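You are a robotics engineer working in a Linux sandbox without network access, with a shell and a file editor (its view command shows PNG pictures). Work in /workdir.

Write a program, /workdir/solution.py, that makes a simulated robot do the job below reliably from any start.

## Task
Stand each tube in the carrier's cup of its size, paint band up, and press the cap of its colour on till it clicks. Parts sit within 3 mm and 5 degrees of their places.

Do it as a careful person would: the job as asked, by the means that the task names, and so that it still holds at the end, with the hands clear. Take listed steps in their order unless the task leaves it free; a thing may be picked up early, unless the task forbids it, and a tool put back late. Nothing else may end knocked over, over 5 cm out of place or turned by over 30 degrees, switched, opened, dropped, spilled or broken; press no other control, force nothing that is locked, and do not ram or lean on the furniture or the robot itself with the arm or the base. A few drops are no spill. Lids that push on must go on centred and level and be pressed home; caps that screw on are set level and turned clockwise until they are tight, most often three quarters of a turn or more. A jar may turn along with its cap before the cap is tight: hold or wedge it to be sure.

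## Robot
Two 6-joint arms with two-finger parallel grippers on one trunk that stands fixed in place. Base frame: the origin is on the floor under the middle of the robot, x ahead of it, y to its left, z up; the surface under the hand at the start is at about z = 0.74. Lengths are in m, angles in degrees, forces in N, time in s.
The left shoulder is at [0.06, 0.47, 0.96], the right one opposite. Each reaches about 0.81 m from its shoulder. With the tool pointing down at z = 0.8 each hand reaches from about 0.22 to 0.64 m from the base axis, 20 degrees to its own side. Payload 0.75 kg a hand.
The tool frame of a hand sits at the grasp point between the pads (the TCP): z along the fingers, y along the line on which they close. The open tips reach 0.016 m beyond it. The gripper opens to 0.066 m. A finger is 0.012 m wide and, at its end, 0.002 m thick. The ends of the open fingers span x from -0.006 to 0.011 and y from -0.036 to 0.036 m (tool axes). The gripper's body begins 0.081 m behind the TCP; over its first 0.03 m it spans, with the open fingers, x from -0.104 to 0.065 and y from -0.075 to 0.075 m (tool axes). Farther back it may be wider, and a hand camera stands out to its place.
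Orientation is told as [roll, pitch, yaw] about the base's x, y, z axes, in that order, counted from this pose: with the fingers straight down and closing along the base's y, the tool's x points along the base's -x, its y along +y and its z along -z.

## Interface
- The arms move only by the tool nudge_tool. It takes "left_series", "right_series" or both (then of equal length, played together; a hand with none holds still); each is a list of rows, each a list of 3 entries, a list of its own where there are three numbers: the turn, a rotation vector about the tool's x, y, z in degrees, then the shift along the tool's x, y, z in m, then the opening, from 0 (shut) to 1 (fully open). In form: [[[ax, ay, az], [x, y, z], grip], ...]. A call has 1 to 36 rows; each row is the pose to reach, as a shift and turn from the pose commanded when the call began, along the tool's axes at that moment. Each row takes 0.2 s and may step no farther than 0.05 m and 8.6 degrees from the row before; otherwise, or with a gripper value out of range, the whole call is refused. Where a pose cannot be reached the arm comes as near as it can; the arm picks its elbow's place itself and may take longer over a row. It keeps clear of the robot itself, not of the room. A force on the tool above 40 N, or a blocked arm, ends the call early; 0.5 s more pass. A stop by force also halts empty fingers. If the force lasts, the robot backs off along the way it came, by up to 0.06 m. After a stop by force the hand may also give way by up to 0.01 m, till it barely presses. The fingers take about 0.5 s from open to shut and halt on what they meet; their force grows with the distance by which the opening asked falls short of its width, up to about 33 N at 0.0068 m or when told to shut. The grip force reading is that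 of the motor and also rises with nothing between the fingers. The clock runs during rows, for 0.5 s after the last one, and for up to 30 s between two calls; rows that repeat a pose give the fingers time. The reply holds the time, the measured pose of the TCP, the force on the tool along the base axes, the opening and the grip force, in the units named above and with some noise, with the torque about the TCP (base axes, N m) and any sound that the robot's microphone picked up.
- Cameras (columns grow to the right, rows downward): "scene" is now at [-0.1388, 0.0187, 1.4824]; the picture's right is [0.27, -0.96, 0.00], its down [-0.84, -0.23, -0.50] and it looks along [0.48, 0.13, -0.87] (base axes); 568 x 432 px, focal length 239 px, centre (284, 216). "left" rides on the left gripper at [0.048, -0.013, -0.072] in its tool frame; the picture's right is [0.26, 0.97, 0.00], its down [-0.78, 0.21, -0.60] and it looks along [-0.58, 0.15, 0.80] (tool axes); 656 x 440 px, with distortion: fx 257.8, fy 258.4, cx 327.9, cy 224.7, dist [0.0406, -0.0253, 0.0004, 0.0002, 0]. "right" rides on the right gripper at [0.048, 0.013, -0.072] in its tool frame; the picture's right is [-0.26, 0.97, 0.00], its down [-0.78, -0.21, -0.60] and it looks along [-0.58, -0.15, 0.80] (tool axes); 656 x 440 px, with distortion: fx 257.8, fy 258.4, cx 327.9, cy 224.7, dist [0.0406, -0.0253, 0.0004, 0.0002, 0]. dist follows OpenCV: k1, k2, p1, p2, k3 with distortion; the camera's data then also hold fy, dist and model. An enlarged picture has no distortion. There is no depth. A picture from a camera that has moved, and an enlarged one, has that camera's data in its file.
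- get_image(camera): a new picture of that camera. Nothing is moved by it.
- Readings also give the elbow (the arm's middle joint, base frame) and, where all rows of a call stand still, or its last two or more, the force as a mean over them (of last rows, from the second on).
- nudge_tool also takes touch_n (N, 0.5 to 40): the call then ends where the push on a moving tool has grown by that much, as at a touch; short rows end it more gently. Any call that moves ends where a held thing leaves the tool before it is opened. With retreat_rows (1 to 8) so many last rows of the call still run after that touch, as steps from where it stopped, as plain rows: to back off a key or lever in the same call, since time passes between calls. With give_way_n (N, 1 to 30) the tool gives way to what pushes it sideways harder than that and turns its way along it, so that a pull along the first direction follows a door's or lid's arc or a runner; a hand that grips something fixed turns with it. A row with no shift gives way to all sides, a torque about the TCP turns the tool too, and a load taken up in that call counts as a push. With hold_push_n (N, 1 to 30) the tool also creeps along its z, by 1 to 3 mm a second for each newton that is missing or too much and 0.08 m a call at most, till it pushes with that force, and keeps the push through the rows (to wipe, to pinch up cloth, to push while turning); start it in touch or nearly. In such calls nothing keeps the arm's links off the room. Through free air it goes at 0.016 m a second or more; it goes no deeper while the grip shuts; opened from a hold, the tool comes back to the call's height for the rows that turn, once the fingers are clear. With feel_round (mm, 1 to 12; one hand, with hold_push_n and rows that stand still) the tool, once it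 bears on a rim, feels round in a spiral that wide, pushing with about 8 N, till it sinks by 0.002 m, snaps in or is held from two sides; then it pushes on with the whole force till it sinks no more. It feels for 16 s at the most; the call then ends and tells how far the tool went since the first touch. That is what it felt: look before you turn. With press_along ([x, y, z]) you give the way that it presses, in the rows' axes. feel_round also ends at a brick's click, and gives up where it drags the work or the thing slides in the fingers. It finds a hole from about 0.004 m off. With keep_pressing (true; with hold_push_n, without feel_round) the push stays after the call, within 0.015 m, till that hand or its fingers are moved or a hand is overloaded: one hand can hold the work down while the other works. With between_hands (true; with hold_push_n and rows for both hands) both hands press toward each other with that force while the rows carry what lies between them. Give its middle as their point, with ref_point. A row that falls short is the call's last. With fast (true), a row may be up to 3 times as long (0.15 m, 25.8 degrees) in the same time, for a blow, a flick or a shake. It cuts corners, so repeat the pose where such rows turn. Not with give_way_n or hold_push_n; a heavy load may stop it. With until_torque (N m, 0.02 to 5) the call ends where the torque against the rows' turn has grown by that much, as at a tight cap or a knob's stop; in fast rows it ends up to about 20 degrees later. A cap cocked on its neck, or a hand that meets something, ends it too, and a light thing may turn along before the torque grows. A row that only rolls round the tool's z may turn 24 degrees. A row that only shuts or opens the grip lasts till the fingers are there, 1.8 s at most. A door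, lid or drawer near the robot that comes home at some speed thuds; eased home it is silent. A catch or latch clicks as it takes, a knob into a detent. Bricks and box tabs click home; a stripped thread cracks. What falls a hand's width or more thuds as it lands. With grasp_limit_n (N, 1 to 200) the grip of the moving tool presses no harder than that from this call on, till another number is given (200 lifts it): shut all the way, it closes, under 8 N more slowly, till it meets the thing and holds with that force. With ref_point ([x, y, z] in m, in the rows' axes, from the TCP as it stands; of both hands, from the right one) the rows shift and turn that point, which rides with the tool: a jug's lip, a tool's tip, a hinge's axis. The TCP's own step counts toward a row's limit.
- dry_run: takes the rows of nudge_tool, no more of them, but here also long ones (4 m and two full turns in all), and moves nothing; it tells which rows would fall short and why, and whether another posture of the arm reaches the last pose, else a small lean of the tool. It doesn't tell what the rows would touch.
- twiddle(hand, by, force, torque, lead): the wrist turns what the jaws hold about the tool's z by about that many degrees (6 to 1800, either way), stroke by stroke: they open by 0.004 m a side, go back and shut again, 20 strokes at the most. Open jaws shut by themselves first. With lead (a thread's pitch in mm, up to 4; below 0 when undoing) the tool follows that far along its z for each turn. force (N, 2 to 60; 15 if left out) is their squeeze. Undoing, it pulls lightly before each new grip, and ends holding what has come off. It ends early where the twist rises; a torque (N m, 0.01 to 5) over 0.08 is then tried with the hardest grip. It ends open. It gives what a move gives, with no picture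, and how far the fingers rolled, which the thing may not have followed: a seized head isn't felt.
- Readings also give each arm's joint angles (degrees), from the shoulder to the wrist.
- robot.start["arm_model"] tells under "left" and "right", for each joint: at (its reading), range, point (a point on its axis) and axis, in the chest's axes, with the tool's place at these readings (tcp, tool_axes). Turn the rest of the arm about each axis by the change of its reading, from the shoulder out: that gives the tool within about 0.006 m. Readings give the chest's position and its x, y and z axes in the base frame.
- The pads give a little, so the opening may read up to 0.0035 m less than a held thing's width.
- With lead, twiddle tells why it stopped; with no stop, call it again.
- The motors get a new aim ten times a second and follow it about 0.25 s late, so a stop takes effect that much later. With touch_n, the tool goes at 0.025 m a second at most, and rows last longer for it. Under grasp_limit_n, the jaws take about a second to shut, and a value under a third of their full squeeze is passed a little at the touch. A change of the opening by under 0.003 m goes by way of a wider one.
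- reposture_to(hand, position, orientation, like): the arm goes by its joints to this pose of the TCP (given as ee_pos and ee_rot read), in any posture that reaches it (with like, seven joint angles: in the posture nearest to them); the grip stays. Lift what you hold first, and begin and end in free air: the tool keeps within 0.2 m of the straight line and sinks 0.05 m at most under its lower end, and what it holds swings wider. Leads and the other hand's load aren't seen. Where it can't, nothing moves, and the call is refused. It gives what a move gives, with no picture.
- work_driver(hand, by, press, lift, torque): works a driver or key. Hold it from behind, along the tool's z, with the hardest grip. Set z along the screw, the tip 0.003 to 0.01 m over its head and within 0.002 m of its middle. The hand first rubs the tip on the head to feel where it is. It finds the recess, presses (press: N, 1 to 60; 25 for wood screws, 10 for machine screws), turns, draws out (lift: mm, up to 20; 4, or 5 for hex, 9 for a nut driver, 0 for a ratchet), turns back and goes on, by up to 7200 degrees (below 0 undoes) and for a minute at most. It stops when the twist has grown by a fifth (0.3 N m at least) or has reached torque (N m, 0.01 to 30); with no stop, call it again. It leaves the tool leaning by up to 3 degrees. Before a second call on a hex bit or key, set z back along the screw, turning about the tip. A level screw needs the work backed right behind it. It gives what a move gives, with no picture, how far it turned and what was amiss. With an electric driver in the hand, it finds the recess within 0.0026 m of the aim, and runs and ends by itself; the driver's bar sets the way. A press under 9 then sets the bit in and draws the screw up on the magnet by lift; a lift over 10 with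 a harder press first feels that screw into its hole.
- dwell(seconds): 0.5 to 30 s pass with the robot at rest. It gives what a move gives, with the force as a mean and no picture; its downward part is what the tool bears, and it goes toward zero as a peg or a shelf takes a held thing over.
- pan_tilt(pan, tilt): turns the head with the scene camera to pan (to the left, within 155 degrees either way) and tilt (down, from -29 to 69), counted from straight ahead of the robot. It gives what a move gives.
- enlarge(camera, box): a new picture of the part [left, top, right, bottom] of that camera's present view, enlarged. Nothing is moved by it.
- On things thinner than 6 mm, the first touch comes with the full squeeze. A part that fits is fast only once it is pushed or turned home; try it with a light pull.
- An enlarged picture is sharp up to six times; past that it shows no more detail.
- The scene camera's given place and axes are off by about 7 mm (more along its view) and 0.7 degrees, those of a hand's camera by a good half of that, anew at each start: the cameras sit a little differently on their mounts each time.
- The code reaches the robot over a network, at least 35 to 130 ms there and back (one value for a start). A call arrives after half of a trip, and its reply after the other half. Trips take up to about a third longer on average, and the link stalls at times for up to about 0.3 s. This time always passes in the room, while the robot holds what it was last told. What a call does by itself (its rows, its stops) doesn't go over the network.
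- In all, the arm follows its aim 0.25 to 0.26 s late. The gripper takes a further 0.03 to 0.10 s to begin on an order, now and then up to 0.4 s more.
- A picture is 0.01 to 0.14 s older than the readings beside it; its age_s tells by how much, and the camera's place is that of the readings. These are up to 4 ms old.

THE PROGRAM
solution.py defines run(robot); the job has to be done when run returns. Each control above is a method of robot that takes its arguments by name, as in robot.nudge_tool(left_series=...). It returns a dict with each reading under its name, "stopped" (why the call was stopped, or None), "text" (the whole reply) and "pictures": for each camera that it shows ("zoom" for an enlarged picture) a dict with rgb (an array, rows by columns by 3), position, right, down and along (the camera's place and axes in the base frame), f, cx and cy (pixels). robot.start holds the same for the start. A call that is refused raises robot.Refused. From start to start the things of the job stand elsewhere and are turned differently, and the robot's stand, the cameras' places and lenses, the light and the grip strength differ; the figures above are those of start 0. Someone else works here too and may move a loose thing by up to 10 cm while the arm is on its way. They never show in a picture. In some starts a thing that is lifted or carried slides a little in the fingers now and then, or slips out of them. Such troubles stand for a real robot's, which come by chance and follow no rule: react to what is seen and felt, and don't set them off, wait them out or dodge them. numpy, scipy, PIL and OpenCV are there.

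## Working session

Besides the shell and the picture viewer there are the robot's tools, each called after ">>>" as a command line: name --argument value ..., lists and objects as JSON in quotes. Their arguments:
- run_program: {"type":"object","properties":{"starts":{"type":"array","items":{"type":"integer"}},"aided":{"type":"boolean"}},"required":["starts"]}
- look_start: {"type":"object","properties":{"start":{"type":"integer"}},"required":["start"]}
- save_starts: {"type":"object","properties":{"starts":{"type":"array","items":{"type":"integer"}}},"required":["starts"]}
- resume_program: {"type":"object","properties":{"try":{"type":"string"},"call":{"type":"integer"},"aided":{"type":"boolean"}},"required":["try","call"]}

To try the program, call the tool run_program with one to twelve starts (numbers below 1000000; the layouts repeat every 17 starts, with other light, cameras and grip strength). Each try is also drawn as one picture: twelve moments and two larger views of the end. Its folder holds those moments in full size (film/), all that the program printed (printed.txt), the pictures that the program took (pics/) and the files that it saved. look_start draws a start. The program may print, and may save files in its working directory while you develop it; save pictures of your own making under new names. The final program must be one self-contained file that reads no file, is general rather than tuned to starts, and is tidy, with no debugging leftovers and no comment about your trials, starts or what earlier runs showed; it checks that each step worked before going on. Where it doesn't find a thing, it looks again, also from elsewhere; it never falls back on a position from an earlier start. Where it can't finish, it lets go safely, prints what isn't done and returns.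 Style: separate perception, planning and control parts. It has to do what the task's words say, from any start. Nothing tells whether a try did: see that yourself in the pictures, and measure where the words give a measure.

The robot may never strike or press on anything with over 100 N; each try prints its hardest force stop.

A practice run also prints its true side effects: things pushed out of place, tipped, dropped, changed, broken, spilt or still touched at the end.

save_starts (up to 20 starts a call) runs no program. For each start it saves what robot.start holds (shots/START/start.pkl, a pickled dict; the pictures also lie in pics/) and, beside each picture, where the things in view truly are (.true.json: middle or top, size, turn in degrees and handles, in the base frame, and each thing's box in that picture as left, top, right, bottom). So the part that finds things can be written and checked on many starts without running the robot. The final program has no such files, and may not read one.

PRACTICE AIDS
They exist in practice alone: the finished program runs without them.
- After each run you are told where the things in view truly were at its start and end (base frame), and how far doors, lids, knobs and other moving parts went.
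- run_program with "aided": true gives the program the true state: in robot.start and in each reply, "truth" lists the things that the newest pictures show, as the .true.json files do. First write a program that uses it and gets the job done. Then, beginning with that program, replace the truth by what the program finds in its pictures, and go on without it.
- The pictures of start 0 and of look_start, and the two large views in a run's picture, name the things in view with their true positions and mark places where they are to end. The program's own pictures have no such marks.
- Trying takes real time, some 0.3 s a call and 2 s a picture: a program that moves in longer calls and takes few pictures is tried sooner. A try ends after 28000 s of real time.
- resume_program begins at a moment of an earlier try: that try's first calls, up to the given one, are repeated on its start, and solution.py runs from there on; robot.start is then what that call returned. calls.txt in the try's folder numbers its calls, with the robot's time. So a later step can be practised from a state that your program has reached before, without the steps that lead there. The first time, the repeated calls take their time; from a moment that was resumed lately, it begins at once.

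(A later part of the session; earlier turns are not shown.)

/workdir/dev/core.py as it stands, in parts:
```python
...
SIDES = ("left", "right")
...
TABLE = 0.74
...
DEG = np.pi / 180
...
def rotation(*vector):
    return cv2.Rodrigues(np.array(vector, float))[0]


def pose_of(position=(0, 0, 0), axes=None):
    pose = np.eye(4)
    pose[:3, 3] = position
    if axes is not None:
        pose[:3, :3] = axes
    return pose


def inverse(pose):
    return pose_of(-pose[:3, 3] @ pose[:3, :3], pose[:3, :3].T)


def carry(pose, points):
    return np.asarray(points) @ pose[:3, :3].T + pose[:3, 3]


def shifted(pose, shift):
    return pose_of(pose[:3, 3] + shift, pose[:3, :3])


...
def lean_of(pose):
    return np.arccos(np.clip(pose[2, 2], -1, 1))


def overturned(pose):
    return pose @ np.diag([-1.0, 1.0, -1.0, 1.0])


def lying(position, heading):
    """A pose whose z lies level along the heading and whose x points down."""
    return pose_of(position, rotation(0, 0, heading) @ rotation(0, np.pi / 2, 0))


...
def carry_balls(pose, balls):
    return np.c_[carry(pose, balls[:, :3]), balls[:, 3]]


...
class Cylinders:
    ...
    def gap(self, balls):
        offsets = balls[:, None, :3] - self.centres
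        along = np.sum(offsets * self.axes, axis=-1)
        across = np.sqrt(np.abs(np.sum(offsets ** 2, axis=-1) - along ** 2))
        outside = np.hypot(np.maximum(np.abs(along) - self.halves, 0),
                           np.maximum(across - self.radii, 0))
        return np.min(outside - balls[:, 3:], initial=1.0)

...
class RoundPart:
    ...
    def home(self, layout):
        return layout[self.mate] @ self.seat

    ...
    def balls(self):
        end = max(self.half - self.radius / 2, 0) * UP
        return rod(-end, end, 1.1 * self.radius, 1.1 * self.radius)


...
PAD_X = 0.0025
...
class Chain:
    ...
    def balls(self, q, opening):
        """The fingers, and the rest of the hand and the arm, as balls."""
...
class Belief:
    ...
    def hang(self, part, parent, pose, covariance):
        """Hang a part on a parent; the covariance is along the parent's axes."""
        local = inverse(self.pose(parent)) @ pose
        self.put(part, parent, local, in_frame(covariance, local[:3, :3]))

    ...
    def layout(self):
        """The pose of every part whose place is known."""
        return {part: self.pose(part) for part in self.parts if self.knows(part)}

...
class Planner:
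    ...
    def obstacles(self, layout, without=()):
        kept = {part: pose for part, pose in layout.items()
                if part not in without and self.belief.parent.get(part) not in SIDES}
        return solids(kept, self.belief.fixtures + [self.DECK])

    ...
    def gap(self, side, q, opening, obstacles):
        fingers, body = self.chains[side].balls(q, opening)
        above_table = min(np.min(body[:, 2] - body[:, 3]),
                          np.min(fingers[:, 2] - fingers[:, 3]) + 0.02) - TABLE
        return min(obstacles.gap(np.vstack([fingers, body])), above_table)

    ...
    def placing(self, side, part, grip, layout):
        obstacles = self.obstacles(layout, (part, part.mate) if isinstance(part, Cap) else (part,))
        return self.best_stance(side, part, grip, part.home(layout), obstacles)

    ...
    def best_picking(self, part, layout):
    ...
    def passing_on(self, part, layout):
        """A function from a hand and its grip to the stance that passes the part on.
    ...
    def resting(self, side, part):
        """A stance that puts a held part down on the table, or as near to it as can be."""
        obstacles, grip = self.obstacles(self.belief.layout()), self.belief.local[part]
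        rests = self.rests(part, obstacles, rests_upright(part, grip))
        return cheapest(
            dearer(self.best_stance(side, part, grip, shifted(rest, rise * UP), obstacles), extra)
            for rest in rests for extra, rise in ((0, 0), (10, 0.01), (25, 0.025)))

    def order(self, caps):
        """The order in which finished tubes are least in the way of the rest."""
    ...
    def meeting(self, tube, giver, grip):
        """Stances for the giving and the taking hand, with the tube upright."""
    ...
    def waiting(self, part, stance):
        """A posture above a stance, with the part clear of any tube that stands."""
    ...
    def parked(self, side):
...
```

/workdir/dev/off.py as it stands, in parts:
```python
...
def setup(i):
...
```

```bash
cd /workdir/dev; cat > t39.py <<'E'
"""dry recovery of a fallen part at a random stage"""
from off import *
import sys
def chain(b,pl,part,swing=False):
    txt=''
    for k in range(8):
        L=b.layout(); side=b.parent[part]
        if side is None:
            for s in SIDES: b.joints[s]=pl.parked(s)
            st=pl.best_picking(part,L)
            if st.cost==np.inf: return False,txt+'NOPICK'
            b.joints[st.side]=st.q; b.hang(part,st.side,b.pose(st.side)@st.grip,np.eye(6))
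            h=inverse(st.grip)[2,3]
            txt+='%s%.0f/%.0f(%.1f)'%(st.side[0].upper(),np.arctan2(st.grip[0,2],-st.grip[2,2])/DEG,h*1000,st.cost)
            if swing and abs(h)>0.03 and isinstance(part,Tube):
                pads=b.pose(st.side)@pose_of((PAD_X,0,0.002)); P=b.pose(part)
                P=min((pads@pose_of(axes=rotation(0,a*DEG,0))@inverse(pads)@P for a in (-20,20)),key=lambda T:T[2,3]); b.hang(part,st.side,P,np.eye(6)); txt+='~'
            continue
        g=b.local[part]; d=pl.placing(side,part,g,L); t=pl.passing_on(part,L)(side,g) if d.cost>pl.EASY else d
        if t.cost<d.cost and t.side!=side:
            try: gi,ta=pl.meeting(part,side,t.grip) if pl.meeting.__code__.co_argcount==4 else pl.meeting(part,side,g,t.grip)
            except Setback: return False,txt+'NOMEET'
            b.joints[ta.side]=ta.q; b.hang(part,ta.side,b.pose(ta.side)@ta.grip,np.eye(6)); txt+='>H%.0f/%.0f'%(np.arccos(-t.grip[2,2])/DEG,1000*inverse(t.grip)[2,3]); b.joints[side]=pl.parked(side)
        elif t.cost<d.cost or d.cost==np.inf:
            if t.cost==np.inf:
                t=pl.resting(side,part); txt+='!'
                if t.cost==np.inf: return False,txt+'NOREST'
            P=b.chains[side].pose(t.q)@t.grip
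            if isinstance(part,Tube): P=lying(np.r_[P[:2,3],TABLE+part.radius],np.arctan2(P[1,2],P[0,2]))
            b.hang(part,None,P,np.eye(6)); txt+='>T(%.2f %.2f)'%tuple(P[:2,3])
        else:
            try: pl.waiting(part,d); return True,txt+'[%.1f]'%d.cost
            except Setback: return False,txt+'NOWAIT'
    return False,txt+'LOOP'
def case(seed,kind='tube'):
    r=np.random.default_rng(seed); b,pl=setup(seed%17); order=pl.order(list(pl.caps.values())); k=r.integers(4)
    for cap in order[:k]:
        for p in (cap.mate,cap): b.hang(p,p.mate,p.home(b.layout()),np.eye(6))
    part=order[k].mate
    if kind=='cap': b.hang(part,part.mate,part.home(b.layout()),np.eye(6)); part=order[k]
    was=b.pose(part); obst=pl.obstacles(b.layout(),(part,)); C=b.pose(pl.carrier)
    if kind=='tube' and r.random()<0.25:
        pose=shifted(was,(r.uniform(-.04,.04),0,0))@pose_of(axes=rotation(r.normal()*3*DEG,r.normal()*4*DEG,0)); where='rack'
    else:
        where='table'
        while True:
            xy=np.array([r.uniform(.22,.70),r.uniform(-.4,.5)])
            if kind=='tube' or r.random()<0.3: pose=lying(np.r_[xy,TABLE+part.radius],r.uniform(0,6.283))
            else:
                pose=pose_of(np.r_[xy,TABLE+part.half])
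                if r.random()<0.4: pose=overturned(pose)
            B=carry_balls(pose,part.balls()); Bc=carry(inverse(C),B[:,:3])
            on_plate=np.any((abs(Bc[:,0])<.1445+part.radius*.7)&(abs(Bc[:,1]+.006)<.041+part.radius*.7))
            F=np.array(b.fixtures)[:,:2]; in_rack=np.any(np.all((B[:,:2]>F.min(0)-(0.02,0.05))&(B[:,:2]<F.max(0)+(0.02,0.05)),axis=1))
            if obst.gap(B)>-0.001 and not on_plate and not in_rack: break
    b.hang(part,None,pose,np.eye(6))
    return b,pl,part,'%d %s k%d %s (%.2f %.2f) %4.0f %3.0f gap %.0f'%(seed,part.name,k,where,*pose[:2,3],np.arctan2(pose[1,2],pose[0,2])/DEG,lean_of(pose)/DEG,1000*obst.gap(carry_balls(pose,part.balls())))
if __name__=='__main__':
    n=good=0
    for seed in range(int(sys.argv[2]),int(sys.argv[3])):
        b,pl,part,txt=case(seed,sys.argv[1]); t=time.time(); ok,how=chain(b,pl,part,True); n+=1; good+=ok
        print('ok  ' if ok else 'FAIL',txt,how,'%.0fs'%(time.time()-t),flush=True)
    print(good,'of',n)
E
export OMP_NUM_THREADS=1 OPENBLAS_NUM_THREADS=1; timeout 560 python3 t39.py tube 0 60 > /tmp/a.txt & timeout 560 python3 t39.py tube 60 120 > /tmp/b.txt; wait; cat /tmp/a.txt /tmp/b.txt | cut -c1-170
```

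```text
ok   0 yellow tube k3 table (0.24 -0.39)  -67  90 gap 21 R-72/-1(7.1)>H72/42[0.2] 1s
ok   1 blue tube k1 table (0.29 0.45)  112  90 gap 67 L-72/14(1.2)[0.0] 0s
ok   2 green tube k3 table (0.61 -0.32) -144  90 gap 171 R-72/13(0.3)[0.0] 0s
ok   3 green tube k3 rack (0.41 0.28)    2  88 gap -9 L-72/-3(6.5)[0.8] 0s
ok   4 red tube k2 table (0.69 -0.33) -141  90 gap 18 R-72/15(2.8)[0.3] 0s
ok   5 red tube k2 table (0.47 -0.14)   19  90 gap 6 R-80/14(2.0)[0.1] 0s
ok   6 red tube k1 table (0.40 -0.06)   -5  90 gap 55 R-80/14(1.4)[0.2] 0s
ok   7 green tube k3 table (0.64 -0.40)  -64  90 gap 93 R-80/13(2.4)[0.1] 0s
ok   8 blue tube k2 table (0.41 -0.01)  134  90 gap 19 L-72/14(1.7)[0.4] 0s
ok   9 red tube k1 table (0.51 0.30) -102  90 gap 34 L-72/15(2.3)[0.5] 0s
ok   10 green tube k3 rack (0.42 0.33)   -1  89 gap -8 L-72/-3(7.0)[0.9] 0s
ok   11 yellow tube k0 table (0.51 -0.37)   53  90 gap 30 R-72/15(4.3)[2.9] 0s
ok   12 blue tube k2 table (0.65 0.37)    1  90 gap 174 L-90/-3(11.8)>H72/39[1.4] 0s
ok   13 yellow tube k3 table (0.61 -0.16)   28  90 gap 9 R-105/-20(6.8)>H72/23[0.0] 1s
ok   14 yellow tube k0 table (0.56 0.37) -129  90 gap 56 L-72/-1(5.3)>H72/42[0.2] 1s
ok   15 green tube k3 table (0.39 -0.36) -154  90 gap 57 R-80/13(2.0)[0.0] 0s
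ok   16 blue tube k2 table (0.27 -0.09) -136  90 gap 22 R-90/12(4.2)[0.5] 0s
ok   17 red tube k2 rack (0.34 0.26)    4  82 gap -14 L-72/13(1.7)[0.1] 0s
ok   18 yellow tube k3 table (0.35 -0.33)  -11  90 gap 100 R-72/15(0.2)[0.1] 0s
ok   19 blue tube k2 table (0.56 0.30) -166  90 gap 88 L-72/14(0.3)[0.1] 0s
ok   20 green tube k3 table (0.28 0.07)  147  90 gap 27 L-90/12(4.1)[0.5] 0s
ok   21 blue tube k1 table (0.56 -0.32) -133  90 gap 50 R-72/14(0.6)[0.4] 0s
ok   22 yellow tube k3 rack (0.31 0.39) -178  96 gap -11 L90/-42(8.1)~>H72/-0[0.5] 1s
ok   23 blue tube k0 table (0.28 -0.30) -125  90 gap 7 R-90/12(6.0)[0.4] 0s
ok   24 red tube k1 table (0.58 0.34) -104  90 gap 101 L-72/15(0.5)[0.2] 0s
ok   25 blue tube k2 rack (0.37 0.41)    7  90 gap -10 L-72/13(2.5)[0.5] 0s
ok   26 green tube k3 rack (0.36 0.28)   -5  95 gap -8 L-90/-38(7.2)~>H72/5[0.1] 2s
ok   27 yellow tube k0 table (0.28 -0.11)  -25  90 gap 28 L-90/12(7.0)[0.6] 0s
ok   28 blue tube k2 table (0.59 -0.37)   18  90 gap 151 R-90/12(2.8)[1.4] 0s
ok   29 green tube k3 table (0.47 -0.16)   47  90 gap 66 R-80/-3(6.0)>H72/40[0.2] 1s
ok   30 green tube k0 table (0.26 0.13)  -78  90 gap 49 L-72/13(2.5)[1.5] 0s
ok   31 blue tube k2 rack (0.40 0.31)    3  93 gap -12 L-72/-3(5.9)[2.6] 0s
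ok   32 green tube k3 table (0.40 -0.11) -113  90 gap 56 R-72/13(0.3)[0.0] 0s
ok   33 green tube k3 table (0.32 0.06)   87  90 gap 19 L-72/13(0.6)[0.3] 0s
ok   34 green tube k0 table (0.60 0.39)  -36  90 gap 130 L-80/13(3.2)[0.7] 0s
ok   35 green tube k0 table (0.67 0.45)   35  90 gap 51 L-90/12(9.5)[2.7] 0s
ok   36 red tube k1 table (0.45 -0.16)  -86  90 gap 61 R-72/15(0.8)[0.6] 0s
ok   37 yellow tube k0 table (0.25 0.23)  115  90 gap 32 L-80/14(6.1)[2.5] 0s
ok   38 green tube k0 rack (0.46 0.23)   -0  91 gap -9 L-72/-3(8.3)>H72/40[2.9] 0s
ok   39 yellow tube k3 table (0.29 -0.12) -151  90 gap 37 R-90/12(3.9)[0.5] 0s
ok   40 yellow tube k2 table (0.67 -0.35) -111  90 gap 304 R-72/15(1.6)[0.3] 0s
ok   41 blue tube k2 table (0.28 0.34)  -54  90 gap 11 L-72/14(1.0)[0.0] 0s
ok   42 yellow tube k0 table (0.63 0.23)   34  90 gap 117 L-90/-3(11.1)>H80/39[0.8] 0s
ok   43 blue tube k2 rack (0.35 0.41)    3  82 gap -10 L-90/42(8.3)~[1.0] 2s
ok   44 red tube k2 table (0.63 -0.25)  122  90 gap 52 R-72/-1(7.3)>H72/42[0.6] 0s
ok   45 green tube k3 table (0.59 0.33) -176  90 gap 22 L-72/-3(5.3)>H72/40[0.2] 1s
ok   46 blue tube k2 rack (0.32 0.46)   -2  85 gap -12 L-72/13(0.7)[0.1] 0s
ok   47 green tube k0 table (0.44 -0.31)  -12  90 gap 43 R-72/13(1.6)[1.5] 0s
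ok   48 yellow tube k0 table (0.63 0.13) -170  90 gap 110 L-58/1(8.2)>H72/44[0.2] 0s
ok   49 yellow tube k0 table (0.41 0.16) -124  90 gap 2 L-72/15(0.3)[0.1] 0s
ok   50 green tube k3 table (0.48 0.48)   85  90 gap 55 L-72/13(0.5)[0.3] 0s
ok   51 blue tube k1 table (0.60 -0.26)  -90  90 gap 184 R-72/14(1.3)[0.8] 0s
ok   52 yellow tube k3 table (0.47 -0.39) -162  90 gap 217 R-72/15(1.7)[0.1] 0s
ok   53 green tube k3 table (0.54 0.34) -111  90 gap 111 L-72/13(0.3)[0.1] 0s
ok   54 red tube k1 table (0.26 0.12)   31  90 gap 9 L-72/15(1.1)[0.4] 0s
ok   55 yellow tube k3 table (0.32 -0.19)  177  90 gap 69 R-90/12(1.8)[0.5] 0s
ok   56 blue tube k1 rack (0.38 0.46)   -3  91 gap -9 L-90/-38(7.3)~>H72/5[0.2] 1s
ok   57 blue tube k0 table (0.62 -0.09)  142  90 gap 62 R-72/14(8.4)[0.0] 0s
ok   58 blue tube k2 table (0.34 -0.21)  -56  90 gap 61 R-72/14(0.3)[0.0] 0s
ok   59 green tube k3 table (0.30 -0.39)  -10  90 gap 38 R-72/13(0.2)[0.1] 0s
60 of 60
ok   60 yellow tube k0 rack (0.35 0.34) -176  85 gap -11 L90/-42(10.9)~>H65/0[2.5] 1s
ok   61 blue tube k1 table (0.54 0.24)  156  90 gap 18 L-72/14(1.3)[0.1] 0s
ok   62 red tube k1 table (0.66 0.06)  -45  90 gap 155 L-135/-24(10.2)>H72/19[0.4] 0s
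ok   63 yellow tube k1 table (0.31 0.05)   72  90 gap 13 L90/-42(7.6)~>H72/-0[0.5] 2s
ok   64 red tube k2 table (0.25 -0.11)  -51  90 gap 16 R-72/15(0.3)[0.0] 0s
ok   65 yellow tube k0 table (0.40 -0.19)  -21  90 gap 15 R-72/15(0.2)[0.0] 0s
ok   66 green tube k3 table (0.63 -0.31)  158  90 gap 116 R-72/13(0.3)[0.0] 0s
ok   67 green tube k3 rack (0.44 0.18)    1  96 gap -13 L-80/13(1.2)[0.0] 0s
ok   68 blue tube k1 table (0.54 0.16)   -9  90 gap 51 L-90/12(5.4)[2.4] 0s
ok   69 green tube k0 table (0.64 0.26)  172  90 gap 5 L-72/13(0.6)[0.4] 0s
ok   70 blue tube k2 table (0.44 -0.21)    1  90 gap 43 R-72/14(0.3)[0.2] 0s
ok   71 green tube k3 table (0.59 0.17)   73  90 gap 96 L-72/13(1.5)[0.1] 0s
ok   72 yellow tube k3 rack (0.42 0.29) -175  84 gap -11 L-72/-3(7.7)>H72/40[0.2] 1s
ok   73 yellow tube k3 table (0.24 0.37)   61  90 gap 11 L-80/14(2.4)[0.0] 0s
ok   74 blue tube k0 table (0.54 0.20) -157  90 gap 28 L-72/14(0.6)[0.4] 0s
ok   75 blue tube k2 rack (0.40 0.36)   -1  92 gap -11 L-72/13(2.8)[0.1] 0s
ok   76 blue tube k2 table (0.55 0.25)   28  90 gap 41 L-72/14(1.9)[0.4] 0s
ok   77 yellow tube k0 table (0.51 -0.28)  130  90 gap 22 R-72/15(3.3)[0.8] 0s
ok   78 red tube k2 table (0.49 -0.06)  117  90 gap 29 L-65/15(6.3)[1.3] 0s
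ok   79 yellow tube k0 rack (0.47 0.39) -178  95 gap -11 L90/18(13.6)>T(0.36 0.08)R-72/15(3.4)[2.9] 4s
ok   80 green tube k3 rack (0.30 0.33)    4  85 gap -9 L-90/42(9.6)~[0.1] 2s
ok   81 green tube k0 rack (0.52 0.33)   -2  95 gap -8 L-72/-3(8.8)[4.3] 0s
ok   82 blue tube k2 table (0.32 0.48)  147  90 gap 76 L-72/14(2.6)[0.5] 0s
ok   83 red tube k2 rack (0.50 0.26)   -1  86 gap -13 L-72/13(2.9)[0.3] 0s
ok   84 blue tube k2 table (0.58 0.40)   82  90 gap 66 L-72/-2(5.4)>H72/41[0.3] 1s
ok   85 red tube k2 table (0.60 -0.19) -121  90 gap 177 R-72/15(2.5)[2.2] 0s
ok   86 yellow tube k3 rack (0.50 0.39)  178  87 gap -11 L-72/13(0.9)[0.0] 0s
ok   87 blue tube k2 table (0.30 0.03)  154  90 gap 49 L-90/12(2.8)[0.8] 0s
ok   88 blue tube k2 table (0.55 0.22) -122  90 gap 65 L-72/14(0.5)[0.1] 0s
ok   89 yellow tube k3 table (0.57 -0.38) -166  90 gap 35 R-72/15(1.2)[0.0] 0s
ok   90 red tube k2 table (0.42 -0.40)   47  90 gap 148 R-72/15(0.2)[0.1] 0s
ok   91 yellow tube k2 table (0.61 -0.14)  -59  90 gap 90 R-80/14(5.8)[0.4] 0s
ok   92 red tube k1 rack (0.38 0.16)    4  88 gap -11 L-72/13(1.9)[0.3] 0s
ok   93 green tube k3 table (0.59 -0.37)   -8  90 gap 300 R-90/12(1.9)[0.5] 0s
ok   94 yellow tube k0 table (0.57 -0.36)  119  90 gap 61 R-72/15(1.0)[0.8] 0s
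ok   95 blue tube k1 table (0.33 -0.06)  148  90 gap 32 L-80/13(1.2)[0.1] 0s
ok   96 green tube k3 table (0.48 0.04) -169  90 gap 159 R-65/13(2.5)[0.0] 0s
ok   97 red tube k0 table (0.47 0.48)   65  90 gap 30 L-72/15(0.2)[0.1] 0s
ok   98 blue tube k1 table (0.25 -0.14)   31  90 gap 4 R-72/14(0.3)[0.3] 0s
ok   99 green tube k3 table (0.47 0.47) -139  90 gap 73 L-72/13(0.5)[0.1] 0s
ok   100 green tube k3 table (0.36 -0.36)   -9  90 gap 49 R-72/13(0.1)[0.0] 0s
ok   101 red tube k1 table (0.60 0.13)  106  90 gap 62 L-72/-1(6.9)>H72/42[0.4] 1s
ok   102 blue tube k1 table (0.62 -0.13) -113  90 gap 200 R-58/15(2.3)[0.7] 0s
ok   103 red tube k2 rack (0.46 0.26)    4  94 gap -12 L-72/13(2.7)[0.1] 0s
ok   104 blue tube k2 table (0.58 0.26)  149  90 gap 112 L-72/14(0.4)[0.1] 0s
ok   105 red tube k1 table (0.27 0.06)  143  90 gap 21 L-90/12(6.3)[2.4] 0s
ok   106 red tube k2 rack (0.41 0.16)   -8  92 gap -10 L-90/22(8.5)>T(0.36 -0.00)R-72/15(0.8)[0.3] 6s
ok   107 green tube k0 table (0.33 -0.36)   39  90 gap 79 R-72/13(0.4)[0.4] 0s
ok   108 blue tube k0 table (0.28 -0.08)   86  90 gap 8 R-72/14(1.0)[0.0] 0s
ok   109 blue tube k2 table (0.31 -0.26) -179  90 gap 55 R-90/12(2.6)[0.7] 0s
ok   110 blue tube k2 table (0.64 -0.34) -107  90 gap 209 R-72/14(0.8)[0.2] 0s
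ok   111 red tube k1 rack (0.39 0.21)    2  91 gap -10 L-72/13(2.0)[0.5] 0s
ok   112 yellow tube k0 table (0.60 -0.38)   28  90 gap 216 R-90/-3(6.6)>H72/39[0.4] 0s
ok   113 red tube k1 rack (0.41 0.26)    7  94 gap -10 L-90/22(8.8)>T(0.36 0.08)R-72/15(0.8)[0.3] 6s
ok   114 red tube k0 rack (0.33 0.26)   -3  95 gap -14 L-72/13(1.3)[0.1] 0s
ok   115 red tube k2 table (0.28 0.16)  148  90 gap 28 L-90/12(4.5)[0.7] 0s
ok   116 yellow tube k0 table (0.68 0.46) -177  90 gap 199 L-65/0(6.7)>H72/43[0.2] 0s
ok   117 yellow tube k0 rack (0.50 0.39)  175  89 gap -11 L-72/13(2.5)[0.1] 0s
ok   118 red tube k1 table (0.43 0.39)   26  90 gap 8 L-72/-1(5.3)>H72/42[0.4] 0s
ok   119 blue tube k1 table (0.61 -0.27)  -88  90 gap 200 R-72/14(1.8)[0.8] 0s
60 of 60
```

```bash
cd /workdir/dev; ls; wc -l src/*.py; cat src/e_plan.py
```

```text
an7.py
an_share.py
an_slide.py
an_steps.py
an_tau.py
an_x1.py
an_x2.py
an_x3.py
build.py
cal.pkl
clean_v1.py
core.py
core_old.py
dbg.py
dbg2.py
drop.py
e10.py
e2.py
e3.py
e4.py
e5.py
e6.py
e7.py
e8.py
e9.py
ed.py
ends.png
ends.py
exp_common.py
exp_fine.py
fit.sh
fit0.py
kin.py
ld.py
m.png
m86.png
m87.png
mk.sh
mont.py
off.py
replay.py
s82.png
sh.sh
src
src_v1
src_v2
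src_v3
src_v4
src_v5
stop_survey.py
t1.py
t10.py
t11.py
t12.py
t13.py
t14.py
t15.py
t16.py
t17.py
t18.py
t19.py
t2.py
t20.py
t21.py
t22.py
t23.py
t3.py
t30.py
t31.py
t32.py
t33.py
t34.py
t35.py
t36.py
t37.py
t38.py
t39.py
t4.py
t5.py
t6.py
t7.py
t8.py
t9.py
vis0.py
x1.py
   447 src/a_base.py
   180 src/b_belief.py
   184 src/c_vision.py
   334 src/d_eyes.py
   422 src/e_plan.py
   158 src/f_control.py
   303 src/g_skills.py
   197 src/h_job.py
  2225 total
# --------------------------------------------------------------------------
# Planning
# --------------------------------------------------------------------------

Stance = namedtuple("Stance", "cost side grip q")
NO_STANCE = Stance(np.inf, None, None, None)


def cheapest(options):
    return min(options, key=lambda option: option.cost, default=NO_STANCE)


def possible(stance, deed):
    if stance.cost == np.inf:
        raise Setback("there is no way to " + deed)
    return stance


def dearer(stance, extra):
    return stance._replace(cost=stance.cost + extra)


def grip_pose(slant, height, depth):
    """A part's pose in the tool frame.

    The fingers are slanted from its axis, meet it so high above its middle,
    and hold it so far beyond the tool's centre point.
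    """
    axes = tool_axes(0, slant).T
    return pose_of((PAD_X, 0, depth) - height * axes[:, 2], axes)


def rests_upright(part, grip):
    """Whether the hand would clear the table with the part standing on it."""
    return isinstance(part, Cap) and -grip[2, 2] > np.cos(62 * DEG)


def opening_for(part):
    return min(2 * part.radius + 0.02, FULL_OPENING)


class Planner:
    """Chooses grips, postures and paths; postures are true joint angles."""

    LIFT = 0.06
    EASY, DETOUR = 8, 5
    LEAST_GAP = 0.004
    TRAVEL_GAP = 0.03
    DECK = np.r_[0.185 - 100, 0, TABLE, UP, 0.095, 100]
    ROOM = np.array([[0.0, -0.75, TABLE], [0.83, 0.75, 1.4]])

    def __init__(self, belief, carrier):
        self.belief, self.chains, self.carrier = belief, belief.chains, carrier
        self.unlucky = {side: np.zeros((0, 6)) for side in SIDES}

    # Single postures

    def obstacles(self, layout, without=()):
        kept = {part: pose for part, pose in layout.items()
                if part not in without and self.belief.parent.get(part) not in SIDES}
        return solids(kept, self.belief.fixtures + [self.DECK])

    def margin(self, side, q):
        return self.chains[side].margin(q - self.belief.errors[side][0])

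    def strain(self, side, q):
        """How awkward a posture is: near a stop, straight, or like one that failed."""
        margin, wrist, elbow = self.margin(side, q) / DEG, abs(q[4]) / DEG, q[2] / DEG
        if margin < 2 or wrist < 10 or elbow < 22:
            return np.inf
        return (max(0, 12 - margin) ** 2 / 50 + max(0, 28 - wrist) ** 2 / 120
                + max(0, 70 - elbow) ** 2 / 700 + 0.25 * abs(q[3]) + 0.05 * abs(q[5])
                + np.sum(np.exp(-(length(self.unlucky[side] - q) / (25 * DEG)) ** 2)))

    def avoid(self, side):
        self.unlucky[side] = np.vstack([self.unlucky[side], self.belief.true_joints(side)])

    def follow(self, side, q, tool):
        """The posture for a tool pose near a given one, if there is such."""
        near = [posture + np.round((q - posture) / (2 * np.pi)) * 2 * np.pi
                for posture in self.chains[side].postures(tool)]
        best = min(near, key=lambda posture: length(posture - q), default=None)
        if best is None or self.margin(side, best) < 0 or np.max(np.abs(best - q)) > 45 * DEG:
            return None
        return best

    def gap(self, side, q, opening, obstacles):
        fingers, body = self.chains[side].balls(q, opening)
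        above_table = min(np.min(body[:, 2] - body[:, 3]),
                          np.min(fingers[:, 2] - fingers[:, 3]) + 0.02) - TABLE
        return min(obstacles.gap(np.vstack([fingers, body])), above_table)

    def stance(self, side, part, grip, pose, obstacles, way_out=UP):
        """The best posture that has the part at a pose and can draw back."""
        tool, options = pose @ inverse(grip), []
        drawn_back = shifted(tool, self.LIFT * way_out)
        for q in self.chains[side].postures(tool):
            roll = abs(q[3] - self.belief.joints[side][3])
            cost = self.strain(side, q) + 0.12 * roll * self.dangles(side)
            back = self.follow(side, q, drawn_back) if cost < np.inf else None
            if back is None:
                continue
            gap = min(self.gap(side, posture, opening_for(part), obstacles)
                      for posture in (q, (q + back) / 2, back))
            if gap > self.LEAST_GAP:
                cost += 0.3 * min(self.strain(side, back), 5) + 4 * max(0, 1 - gap / 0.025) ** 2
                options.append(Stance(cost, side, grip, q))
        return cheapest(options)

    def best_stance(self, side, part, grip, pose, obstacles):
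        """The best stance among the ways round the part's axis."""
        if abs(pose[2, 2]) > 0.7:
            spins = [(0, angle) for angle in np.arange(0, 360, 10) * DEG]
        else:
            down = np.arctan2(-pose[2, 1], -pose[2, 0]) - np.arctan2(grip[2, 1], grip[2, 0])
            spins = [((roll / 12) ** 2, down + roll * DEG) for roll in range(-30, 31, 10)]
        return cheapest(dearer(self.stance(side, part, grip, spun(pose, angle), obstacles), extra)
                        for extra, angle in spins)

    # Moving a part

    def grips(self, part, pose=pose_of(UP), height=0.01):
        """The grips worth trying for a part that lies at a pose, with their costs."""
        if isinstance(part, Tube):
            depth = max(0.002, TABLE + 0.02 - pose[2, 3])
            return [(abs(slant - 72) / 15, grip_pose(slant * DEG, height, depth))
                    for slant in (58, 65, 72, 80, 90)]
        lean = lean_of(pose) / DEG
        slants = ((0, 15, 30, 40, 48, 55) if lean < 45 else
                  (45, 55, 70, 90) if lean < 135 else (138, 144, 150))
        return [(abs(slant - 30) / 30, grip_pose(slant * DEG, 0.002 * np.sign(90 - slant), 0.009))
                for slant in slants]

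    def odd_grips(self, part, pose):
        """Grips that only serve to fetch a part from an awkward place."""
        if isinstance(part, Tube):
            depth, heights = max(0.002, TABLE + 0.02 - pose[2, 3]), (-0.04, -0.02, 0, 0.02, 0.04)
        else:
            depth, heights = 0.009, (0,)
        return [(50 * abs(height) + abs(slant - 90) / 30,
                 grip_pose(way * slant * DEG, height, depth))
                for slant in (35, 45, 60, 75, 90, 105, 120, 135, 145)
                for way in (1, -1) for height in heights]

    def placing(self, side, part, grip, layout):
        obstacles = self.obstacles(layout, (part, part.mate) if isinstance(part, Cap) else (part,))
        return self.best_stance(side, part, grip, part.home(layout), obstacles)

    def best_placing(self, part, layout, sides=SIDES, **grip_options):
        return cheapest(dearer(self.placing(side, part, grip, layout), extra) for side in sides
                        for extra, grip in self.grips(part, **grip_options))

    def pushing(self, cap, layout):
        """A stance with the shut fingertips just over a cap that sits on its tube."""
        options = []
        for side, slant in itertools.product(SIDES, np.array([0, 15, 30, 45, 60]) * DEG):
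            grip = grip_pose(slant, cap.half + 0.003 + 0.0085 * np.sin(slant), 0.016)
            options.append(dearer(self.placing(side, cap, grip, layout), 3 * slant))
        return cheapest(options)

    def picking(self, part, layout, grips, onward, least=0):
        """The best stance for picking a part, given what each grip costs later on."""
        obstacles, best = self.obstacles(layout, (part,)), NO_STANCE
        stances = [dearer(self.best_stance(side, part, grip, layout[part], obstacles), extra)
                   for side in SIDES for extra, grip in grips]
        for stance in sorted(stances, key=lambda stance: stance.cost):
            if stance.cost + least < best.cost:
                best = cheapest([best, dearer(stance, onward(stance.side, stance.grip).cost)])
        return best

    def direct_picking(self, part, layout):
        return self.picking(part, layout, self.grips(part, layout[part]),
                            lambda side, grip: self.placing(side, part, grip, layout))

    def best_picking(self, part, layout):
        best, onward = self.direct_picking(part, layout), self.passing_on(part, layout)
        if best.cost > self.EASY:
            grips = self.grips(part, layout[part], height=-0.006)
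            best = cheapest([best, self.picking(part, layout, grips, onward, self.DETOUR)])
        if best.cost == np.inf:
            grips = self.odd_grips(part, layout[part])
            best = self.picking(part, layout, grips, onward, 2 * self.DETOUR)
        return best

    def passing_on(self, part, layout):
        """A function from a hand and its grip to the stance that passes the part on.

        A tube goes to the other hand, which grips it higher up.  Otherwise
        the part goes to a place on the table where it can be gripped anew.
        """
        obstacles = self.obstacles(layout, (part,))

        @functools.lru_cache(None)
        def rests(upright):
            return self.rests(part, obstacles, upright)

        @functools.lru_cache(None)
        def from_rest(upright, index):
            return self.direct_picking(part, {**layout, part: rests(upright)[index]}).cost

        def onward(side, grip):
            height = inverse(grip)[2, 3] + 0.04
            if isinstance(part, Tube) and height < part.half - 0.012:
                taking = self.best_placing(part, layout, [OTHER[side]], height=height)
                if taking.cost < np.inf:
                    return dearer(taking, self.DETOUR)
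            upright = rests_upright(part, grip)
            stances = [self.best_stance(side, part, grip, rest, obstacles)
                       for rest in rests(upright)]
            return cheapest(dearer(stance, self.DETOUR + from_rest(upright, index))
                            for index, stance in enumerate(stances) if stance.cost < self.EASY)

        return onward

    def rests(self, part, obstacles, upright):
        """Poses in which a part can rest at the roomiest places of the table."""
        spots = [np.array([x, y, TABLE]) for x in np.arange(0.28, 0.61, 0.08)
                 for y in np.arange(-0.32, 0.33, 0.08)]
        rooms = [obstacles.gap(np.r_[spot, part.half][None]) for spot in spots]
        ranks = np.argsort([0.3 * length(spot[:2] - (0.42, 0)) - min(room, 0.1)
                            for spot, room in zip(spots, rooms)])
        spots = [spots[i] for i in ranks if rooms[i] > 0.045]
        if upright:
            return [pose_of(spot + part.half * UP) for spot in spots[:6]]
        height = max(part.radius, 0.017) if isinstance(part, Tube) else part.radius
        return [lying(spot + height * UP, heading) for spot in spots[:6]
                for heading in np.arange(0, 360, 45) * DEG]

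    def resting(self, side, part):
        """A stance that puts a held part down on the table, or as near to it as can be."""
        obstacles, grip = self.obstacles(self.belief.layout()), self.belief.local[part]
        rests = self.rests(part, obstacles, rests_upright(part, grip))
        return cheapest(
            dearer(self.best_stance(side, part, grip, shifted(rest, rise * UP), obstacles), extra)
            for rest in rests for extra, rise in ((0, 0), (10, 0.01), (25, 0.025)))

    def order(self, caps):
        """The order in which finished tubes are least in the way of the rest."""
        layout, row = self.belief.layout(), list(self.carrier.cups)

        def neighbours(cap, others):
            return frozenset(other for other in others
                             if abs(row.index(other.colour) - row.index(cap.colour)) == 1)

        @functools.lru_cache(None)
        def cost_of(cap, done):
            later = dict(layout)
            for finished in done | {cap}:
                for part in (finished.mate, finished):
                    later[part] = part.home(later)
            return sum(min(self.best_placing(part, later).cost, 100) for part in (cap.mate, cap))

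        return min(itertools.permutations(caps), key=lambda order: sum(
            cost_of(cap, neighbours(cap, order[:i])) for i, cap in enumerate(order)))

    def meeting(self, tube, giver, grip):
        """Stances for the giving and the taking hand, with the tube upright."""
        obstacles, options = self.obstacles(self.belief.layout()), []
        for x, turn, spread in itertools.product((0.36, 0.44), (-20, 0, 20), (50, 65, 80)):
            stances = []
            for side, hold in ((giver, self.belief.local[tube]), (OTHER[giver], grip)):
                heading = rotation(0, 0, (turn - self.chains[side].sign * spread) * DEG)
                fingers = inverse(hold)[:3, 2]
                pose = spun(pose_of((x, 0, 1.0), heading), -np.arctan2(fingers[1], fingers[0]))
                way_out = -pose[:3, :3] @ fingers
                stances.append(self.stance(side, tube, hold, pose, obstacles, way_out))
            options.append((sum(stance.cost for stance in stances) + (80 - spread) / 30, stances))
        cost, stances = min(options, key=lambda option: option[0])
        if cost == np.inf:
            raise Setback("the hands can't meet to pass the %s" % tube.name)
        return stances

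    # Looking and travelling

    def viewpoint(self, side, target, bearing, rise, distance, roll):
        """The postures that show a target in the free part of the hand's picture."""
        sight = tool_axes(bearing, np.pi / 2 - rise)[:, 2]
        axes = rotation(*sight * roll) @ tool_axes(bearing, np.pi / 2 - rise - 16 * DEG)
        eye = target - distance * sight
        tool = pose_of(eye - axes @ self.chains[side].camera[:3, 3], axes)
        return eye, [q for q in self.chains[side].postures(tool) if self.strain(side, q) < np.inf]

    def bearing(self, side, target):
        return np.arctan2(*(target - self.chains[side].shoulder)[1::-1])

    def calibration_postures(self, side, target):
        """A few very different postures from which the hand sees the target."""
        obstacles, postures = self.obstacles(self.belief.layout()), []
        for turn, rise, roll in ((0, 70, 0), (0, 65, 70), (35, 35, 0), (-35, 35, 0), (0, 65, -70)):
            for distance in (0.27, 0.31, 0.36, 0.42):
                _, options = self.viewpoint(side, target, self.bearing(side, target) + turn * DEG,
                                            rise * DEG, distance, roll * DEG)
                options = [q for q in options if self.gap(side, q, FULL_OPENING, obstacles) > 0.055]
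                if options:
                    postures.append(min(options, key=lambda q: self.strain(side, q)))
                    break
        return postures

    def overlooking(self, side, target):
        """A posture from which the hand looks steeply down on the target, if any."""
        obstacles = self.obstacles(self.belief.layout())
        for rise, distance, turn in itertools.product(
                (70, 55, 42), (0.32, 0.38, 0.45), (0, 30, -30)):
            _, options = self.viewpoint(side, target, self.bearing(side, target) + turn * DEG,
                                        rise * DEG, distance, 0)
            for q in sorted(options, key=lambda q: self.strain(side, q)):
                high = self.chains[side].pose(q)[2, 3] > TABLE + 0.19
                if high and self.gap(side, q, FULL_OPENING, obstacles) > 0.055:
                    return q
        return None

    def waiting(self, part, stance):
        """A posture above a stance, with the part clear of any tube that stands."""
        tool, home = self.chains[stance.side].pose(stance.q), part.home(self.belief.layout())
        tops = [pose[2, 3] + other.half for other, pose in self.belief.layout().items()
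                if self.belief.parent[other] in self.belief.parts]
        least = part.depth + 0.035
        highest = max([top + 0.015 - (home[2, 3] - part.half) for top in tops] + [least])
        posture = stance.q
        for rise in np.linspace(0, highest, 7):
            above = self.follow(stance.side, posture, shifted(tool, rise * UP))
            if above is None or np.max(np.abs(above - posture)) > 25 * DEG:
                if rise <= least:
                    raise Setback("there is no way to wait above the " + part.mate.name)
                break
            posture = above
        return posture

    def watching(self, side, points, worker):
        """A posture that shows the points from across the working hand's way."""
        other, target = OTHER[side], points.mean(axis=0)
        obstacles = self.obstacles(self.belief.layout())
        standing = self.obstacles(self.belief.layout(), (self.carrier,))
        at_work = np.vstack(self.chains[other].balls(worker, FULL_OPENING))
        swept = np.vstack([at_work, at_work + (0, 0, 0.04, 0), self.belief.arm_balls(other)])
        across = self.chains[other].pose(worker)[:3, 1]
        options = []
        for turn, rise, distance, roll in itertools.product(
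                np.arange(-90, 91, 15), (25, 38, 50), (0.24, 0.3, 0.38, 0.46), (0, -50, 50)):
            bearing = self.bearing(side, target) + turn * DEG
            eye, postures = self.viewpoint(side, target, bearing, rise * DEG, distance, roll * DEG)
            if postures:
                blocked = balls_hide(at_work, eye, points) | standing.hide(eye, points, 0.004)
                cost = (10 * blocked.mean() + 6 * distance + abs(rise - 35) / 30
                        + 2 * (1 - abs(across[:2] @ (np.cos(bearing), np.sin(bearing)))))
                options += [Stance(cost + 0.5 * self.strain(side, q), side, None, q)
                            for q in postures]
        for option in sorted(options, key=lambda option: option.cost):
            balls = np.vstack(self.chains[side].balls(option.q, FULL_OPENING))
            room = min(self.gap(side, option.q, FULL_OPENING, obstacles), ball_gap(balls, swept))
            if room > 0.04:
                return option.q
        return None

    def dangles(self, side):
        """Whether the hand's load hangs so far below the grip that it must stay upright."""
        held = self.belief.held_by(side)
        return held is not None and inverse(self.belief.local[held])[2, 3] > 0.025

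    def parked(self, side):
        chain = self.chains[side]
        place = chain.shoulder + (0.24, 0.08 * chain.sign, 0.06)
        posture = chain.postures(pose_of(place, tool_axes(self.bearing(side, place), 0)))[0]
        if self.dangles(side):
            axis = self.belief.local[self.belief.held_by(side)][:3, 2]
            posture[4] -= np.clip(np.arctan2(-axis[0], -axis[2]), 0, np.pi / 2)
        return posture

    def travel_gap(self, side):
        """A function that tells how much room a posture leaves the arm and its load."""
        belief, chain = self.belief, self.chains[side]
        obstacles, other = self.obstacles(belief.layout()), belief.arm_balls(OTHER[side])
        held, foreign = belief.held_by(side), belief.held_by(OTHER[side])
        load = carry_balls(belief.local[held], held.balls()) if held else np.zeros((0, 4))
        if foreign:
            other = np.vstack([other, carry_balls(belief.pose(foreign), foreign.balls())])

        def gap(q):
            tool = chain.pose(q)
            balls = np.vstack(chain.balls(q, belief.openings[side]) + (carry_balls(tool, load),))
            walls = min(np.min(tool[:3, 3] - self.ROOM[0]), np.min(self.ROOM[1] - tool[:3, 3]))
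            return min(obstacles.gap(balls), ball_gap(balls, other), walls,
                       np.min(balls[:, 2] - balls[:, 3]) - TABLE)

        return gap

    def route(self, side, goal):
        """Postures to pass through, in straight lines of the joints, to the goal."""
        chain, start, gap = self.chains[side], self.belief.true_joints(side), self.travel_gap(side)
        ends = [(chain.pose(q)[:3, 3], gap(q) - 0.003) for q in (start, goal)]

        def needed(q):
            place = chain.pose(q)[:3, 3]
            return min([self.TRAVEL_GAP] + [room + 0.1 * length(place - end) for end, room in ends])

        def clear(path):
            for a, b in zip(path, path[1:]):
                count = int(np.max(np.abs(b - a)) / (3 * DEG)) + 2
                if any(gap(q) < needed(q) for q in np.linspace(a, b, count)):
                    return False
            return True

        def raised(q, rise):
            above = self.follow(side, q, shifted(chain.pose(q), rise * UP)) if rise else None
            return [] if above is None else [above]

        def paths():
            rises = sorted(itertools.product((0, 0.05, 0.1, 0.15), repeat=2), key=sum)
            legs = [([start] + raised(start, first), raised(goal, last) + [goal])
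                    for first, last in rises]
            for head, tail in legs:
                yield head + tail
            random = np.random.default_rng(0)
            for head, tail in 20 * legs:
                detour = random.normal((0, -0.35, 0, 0, 0, 0), (0.25, 0.2, 0.25, 0.4, 0.4, 0.4))
                detour = np.clip((start + goal) / 2 + detour, chain.low + 0.1, chain.high - 0.1)
                yield head + [detour] + tail

        for path in filter(clear, paths()):
            return path[1:]
        raise Setback("there is no free way for the %s arm" % side)
```

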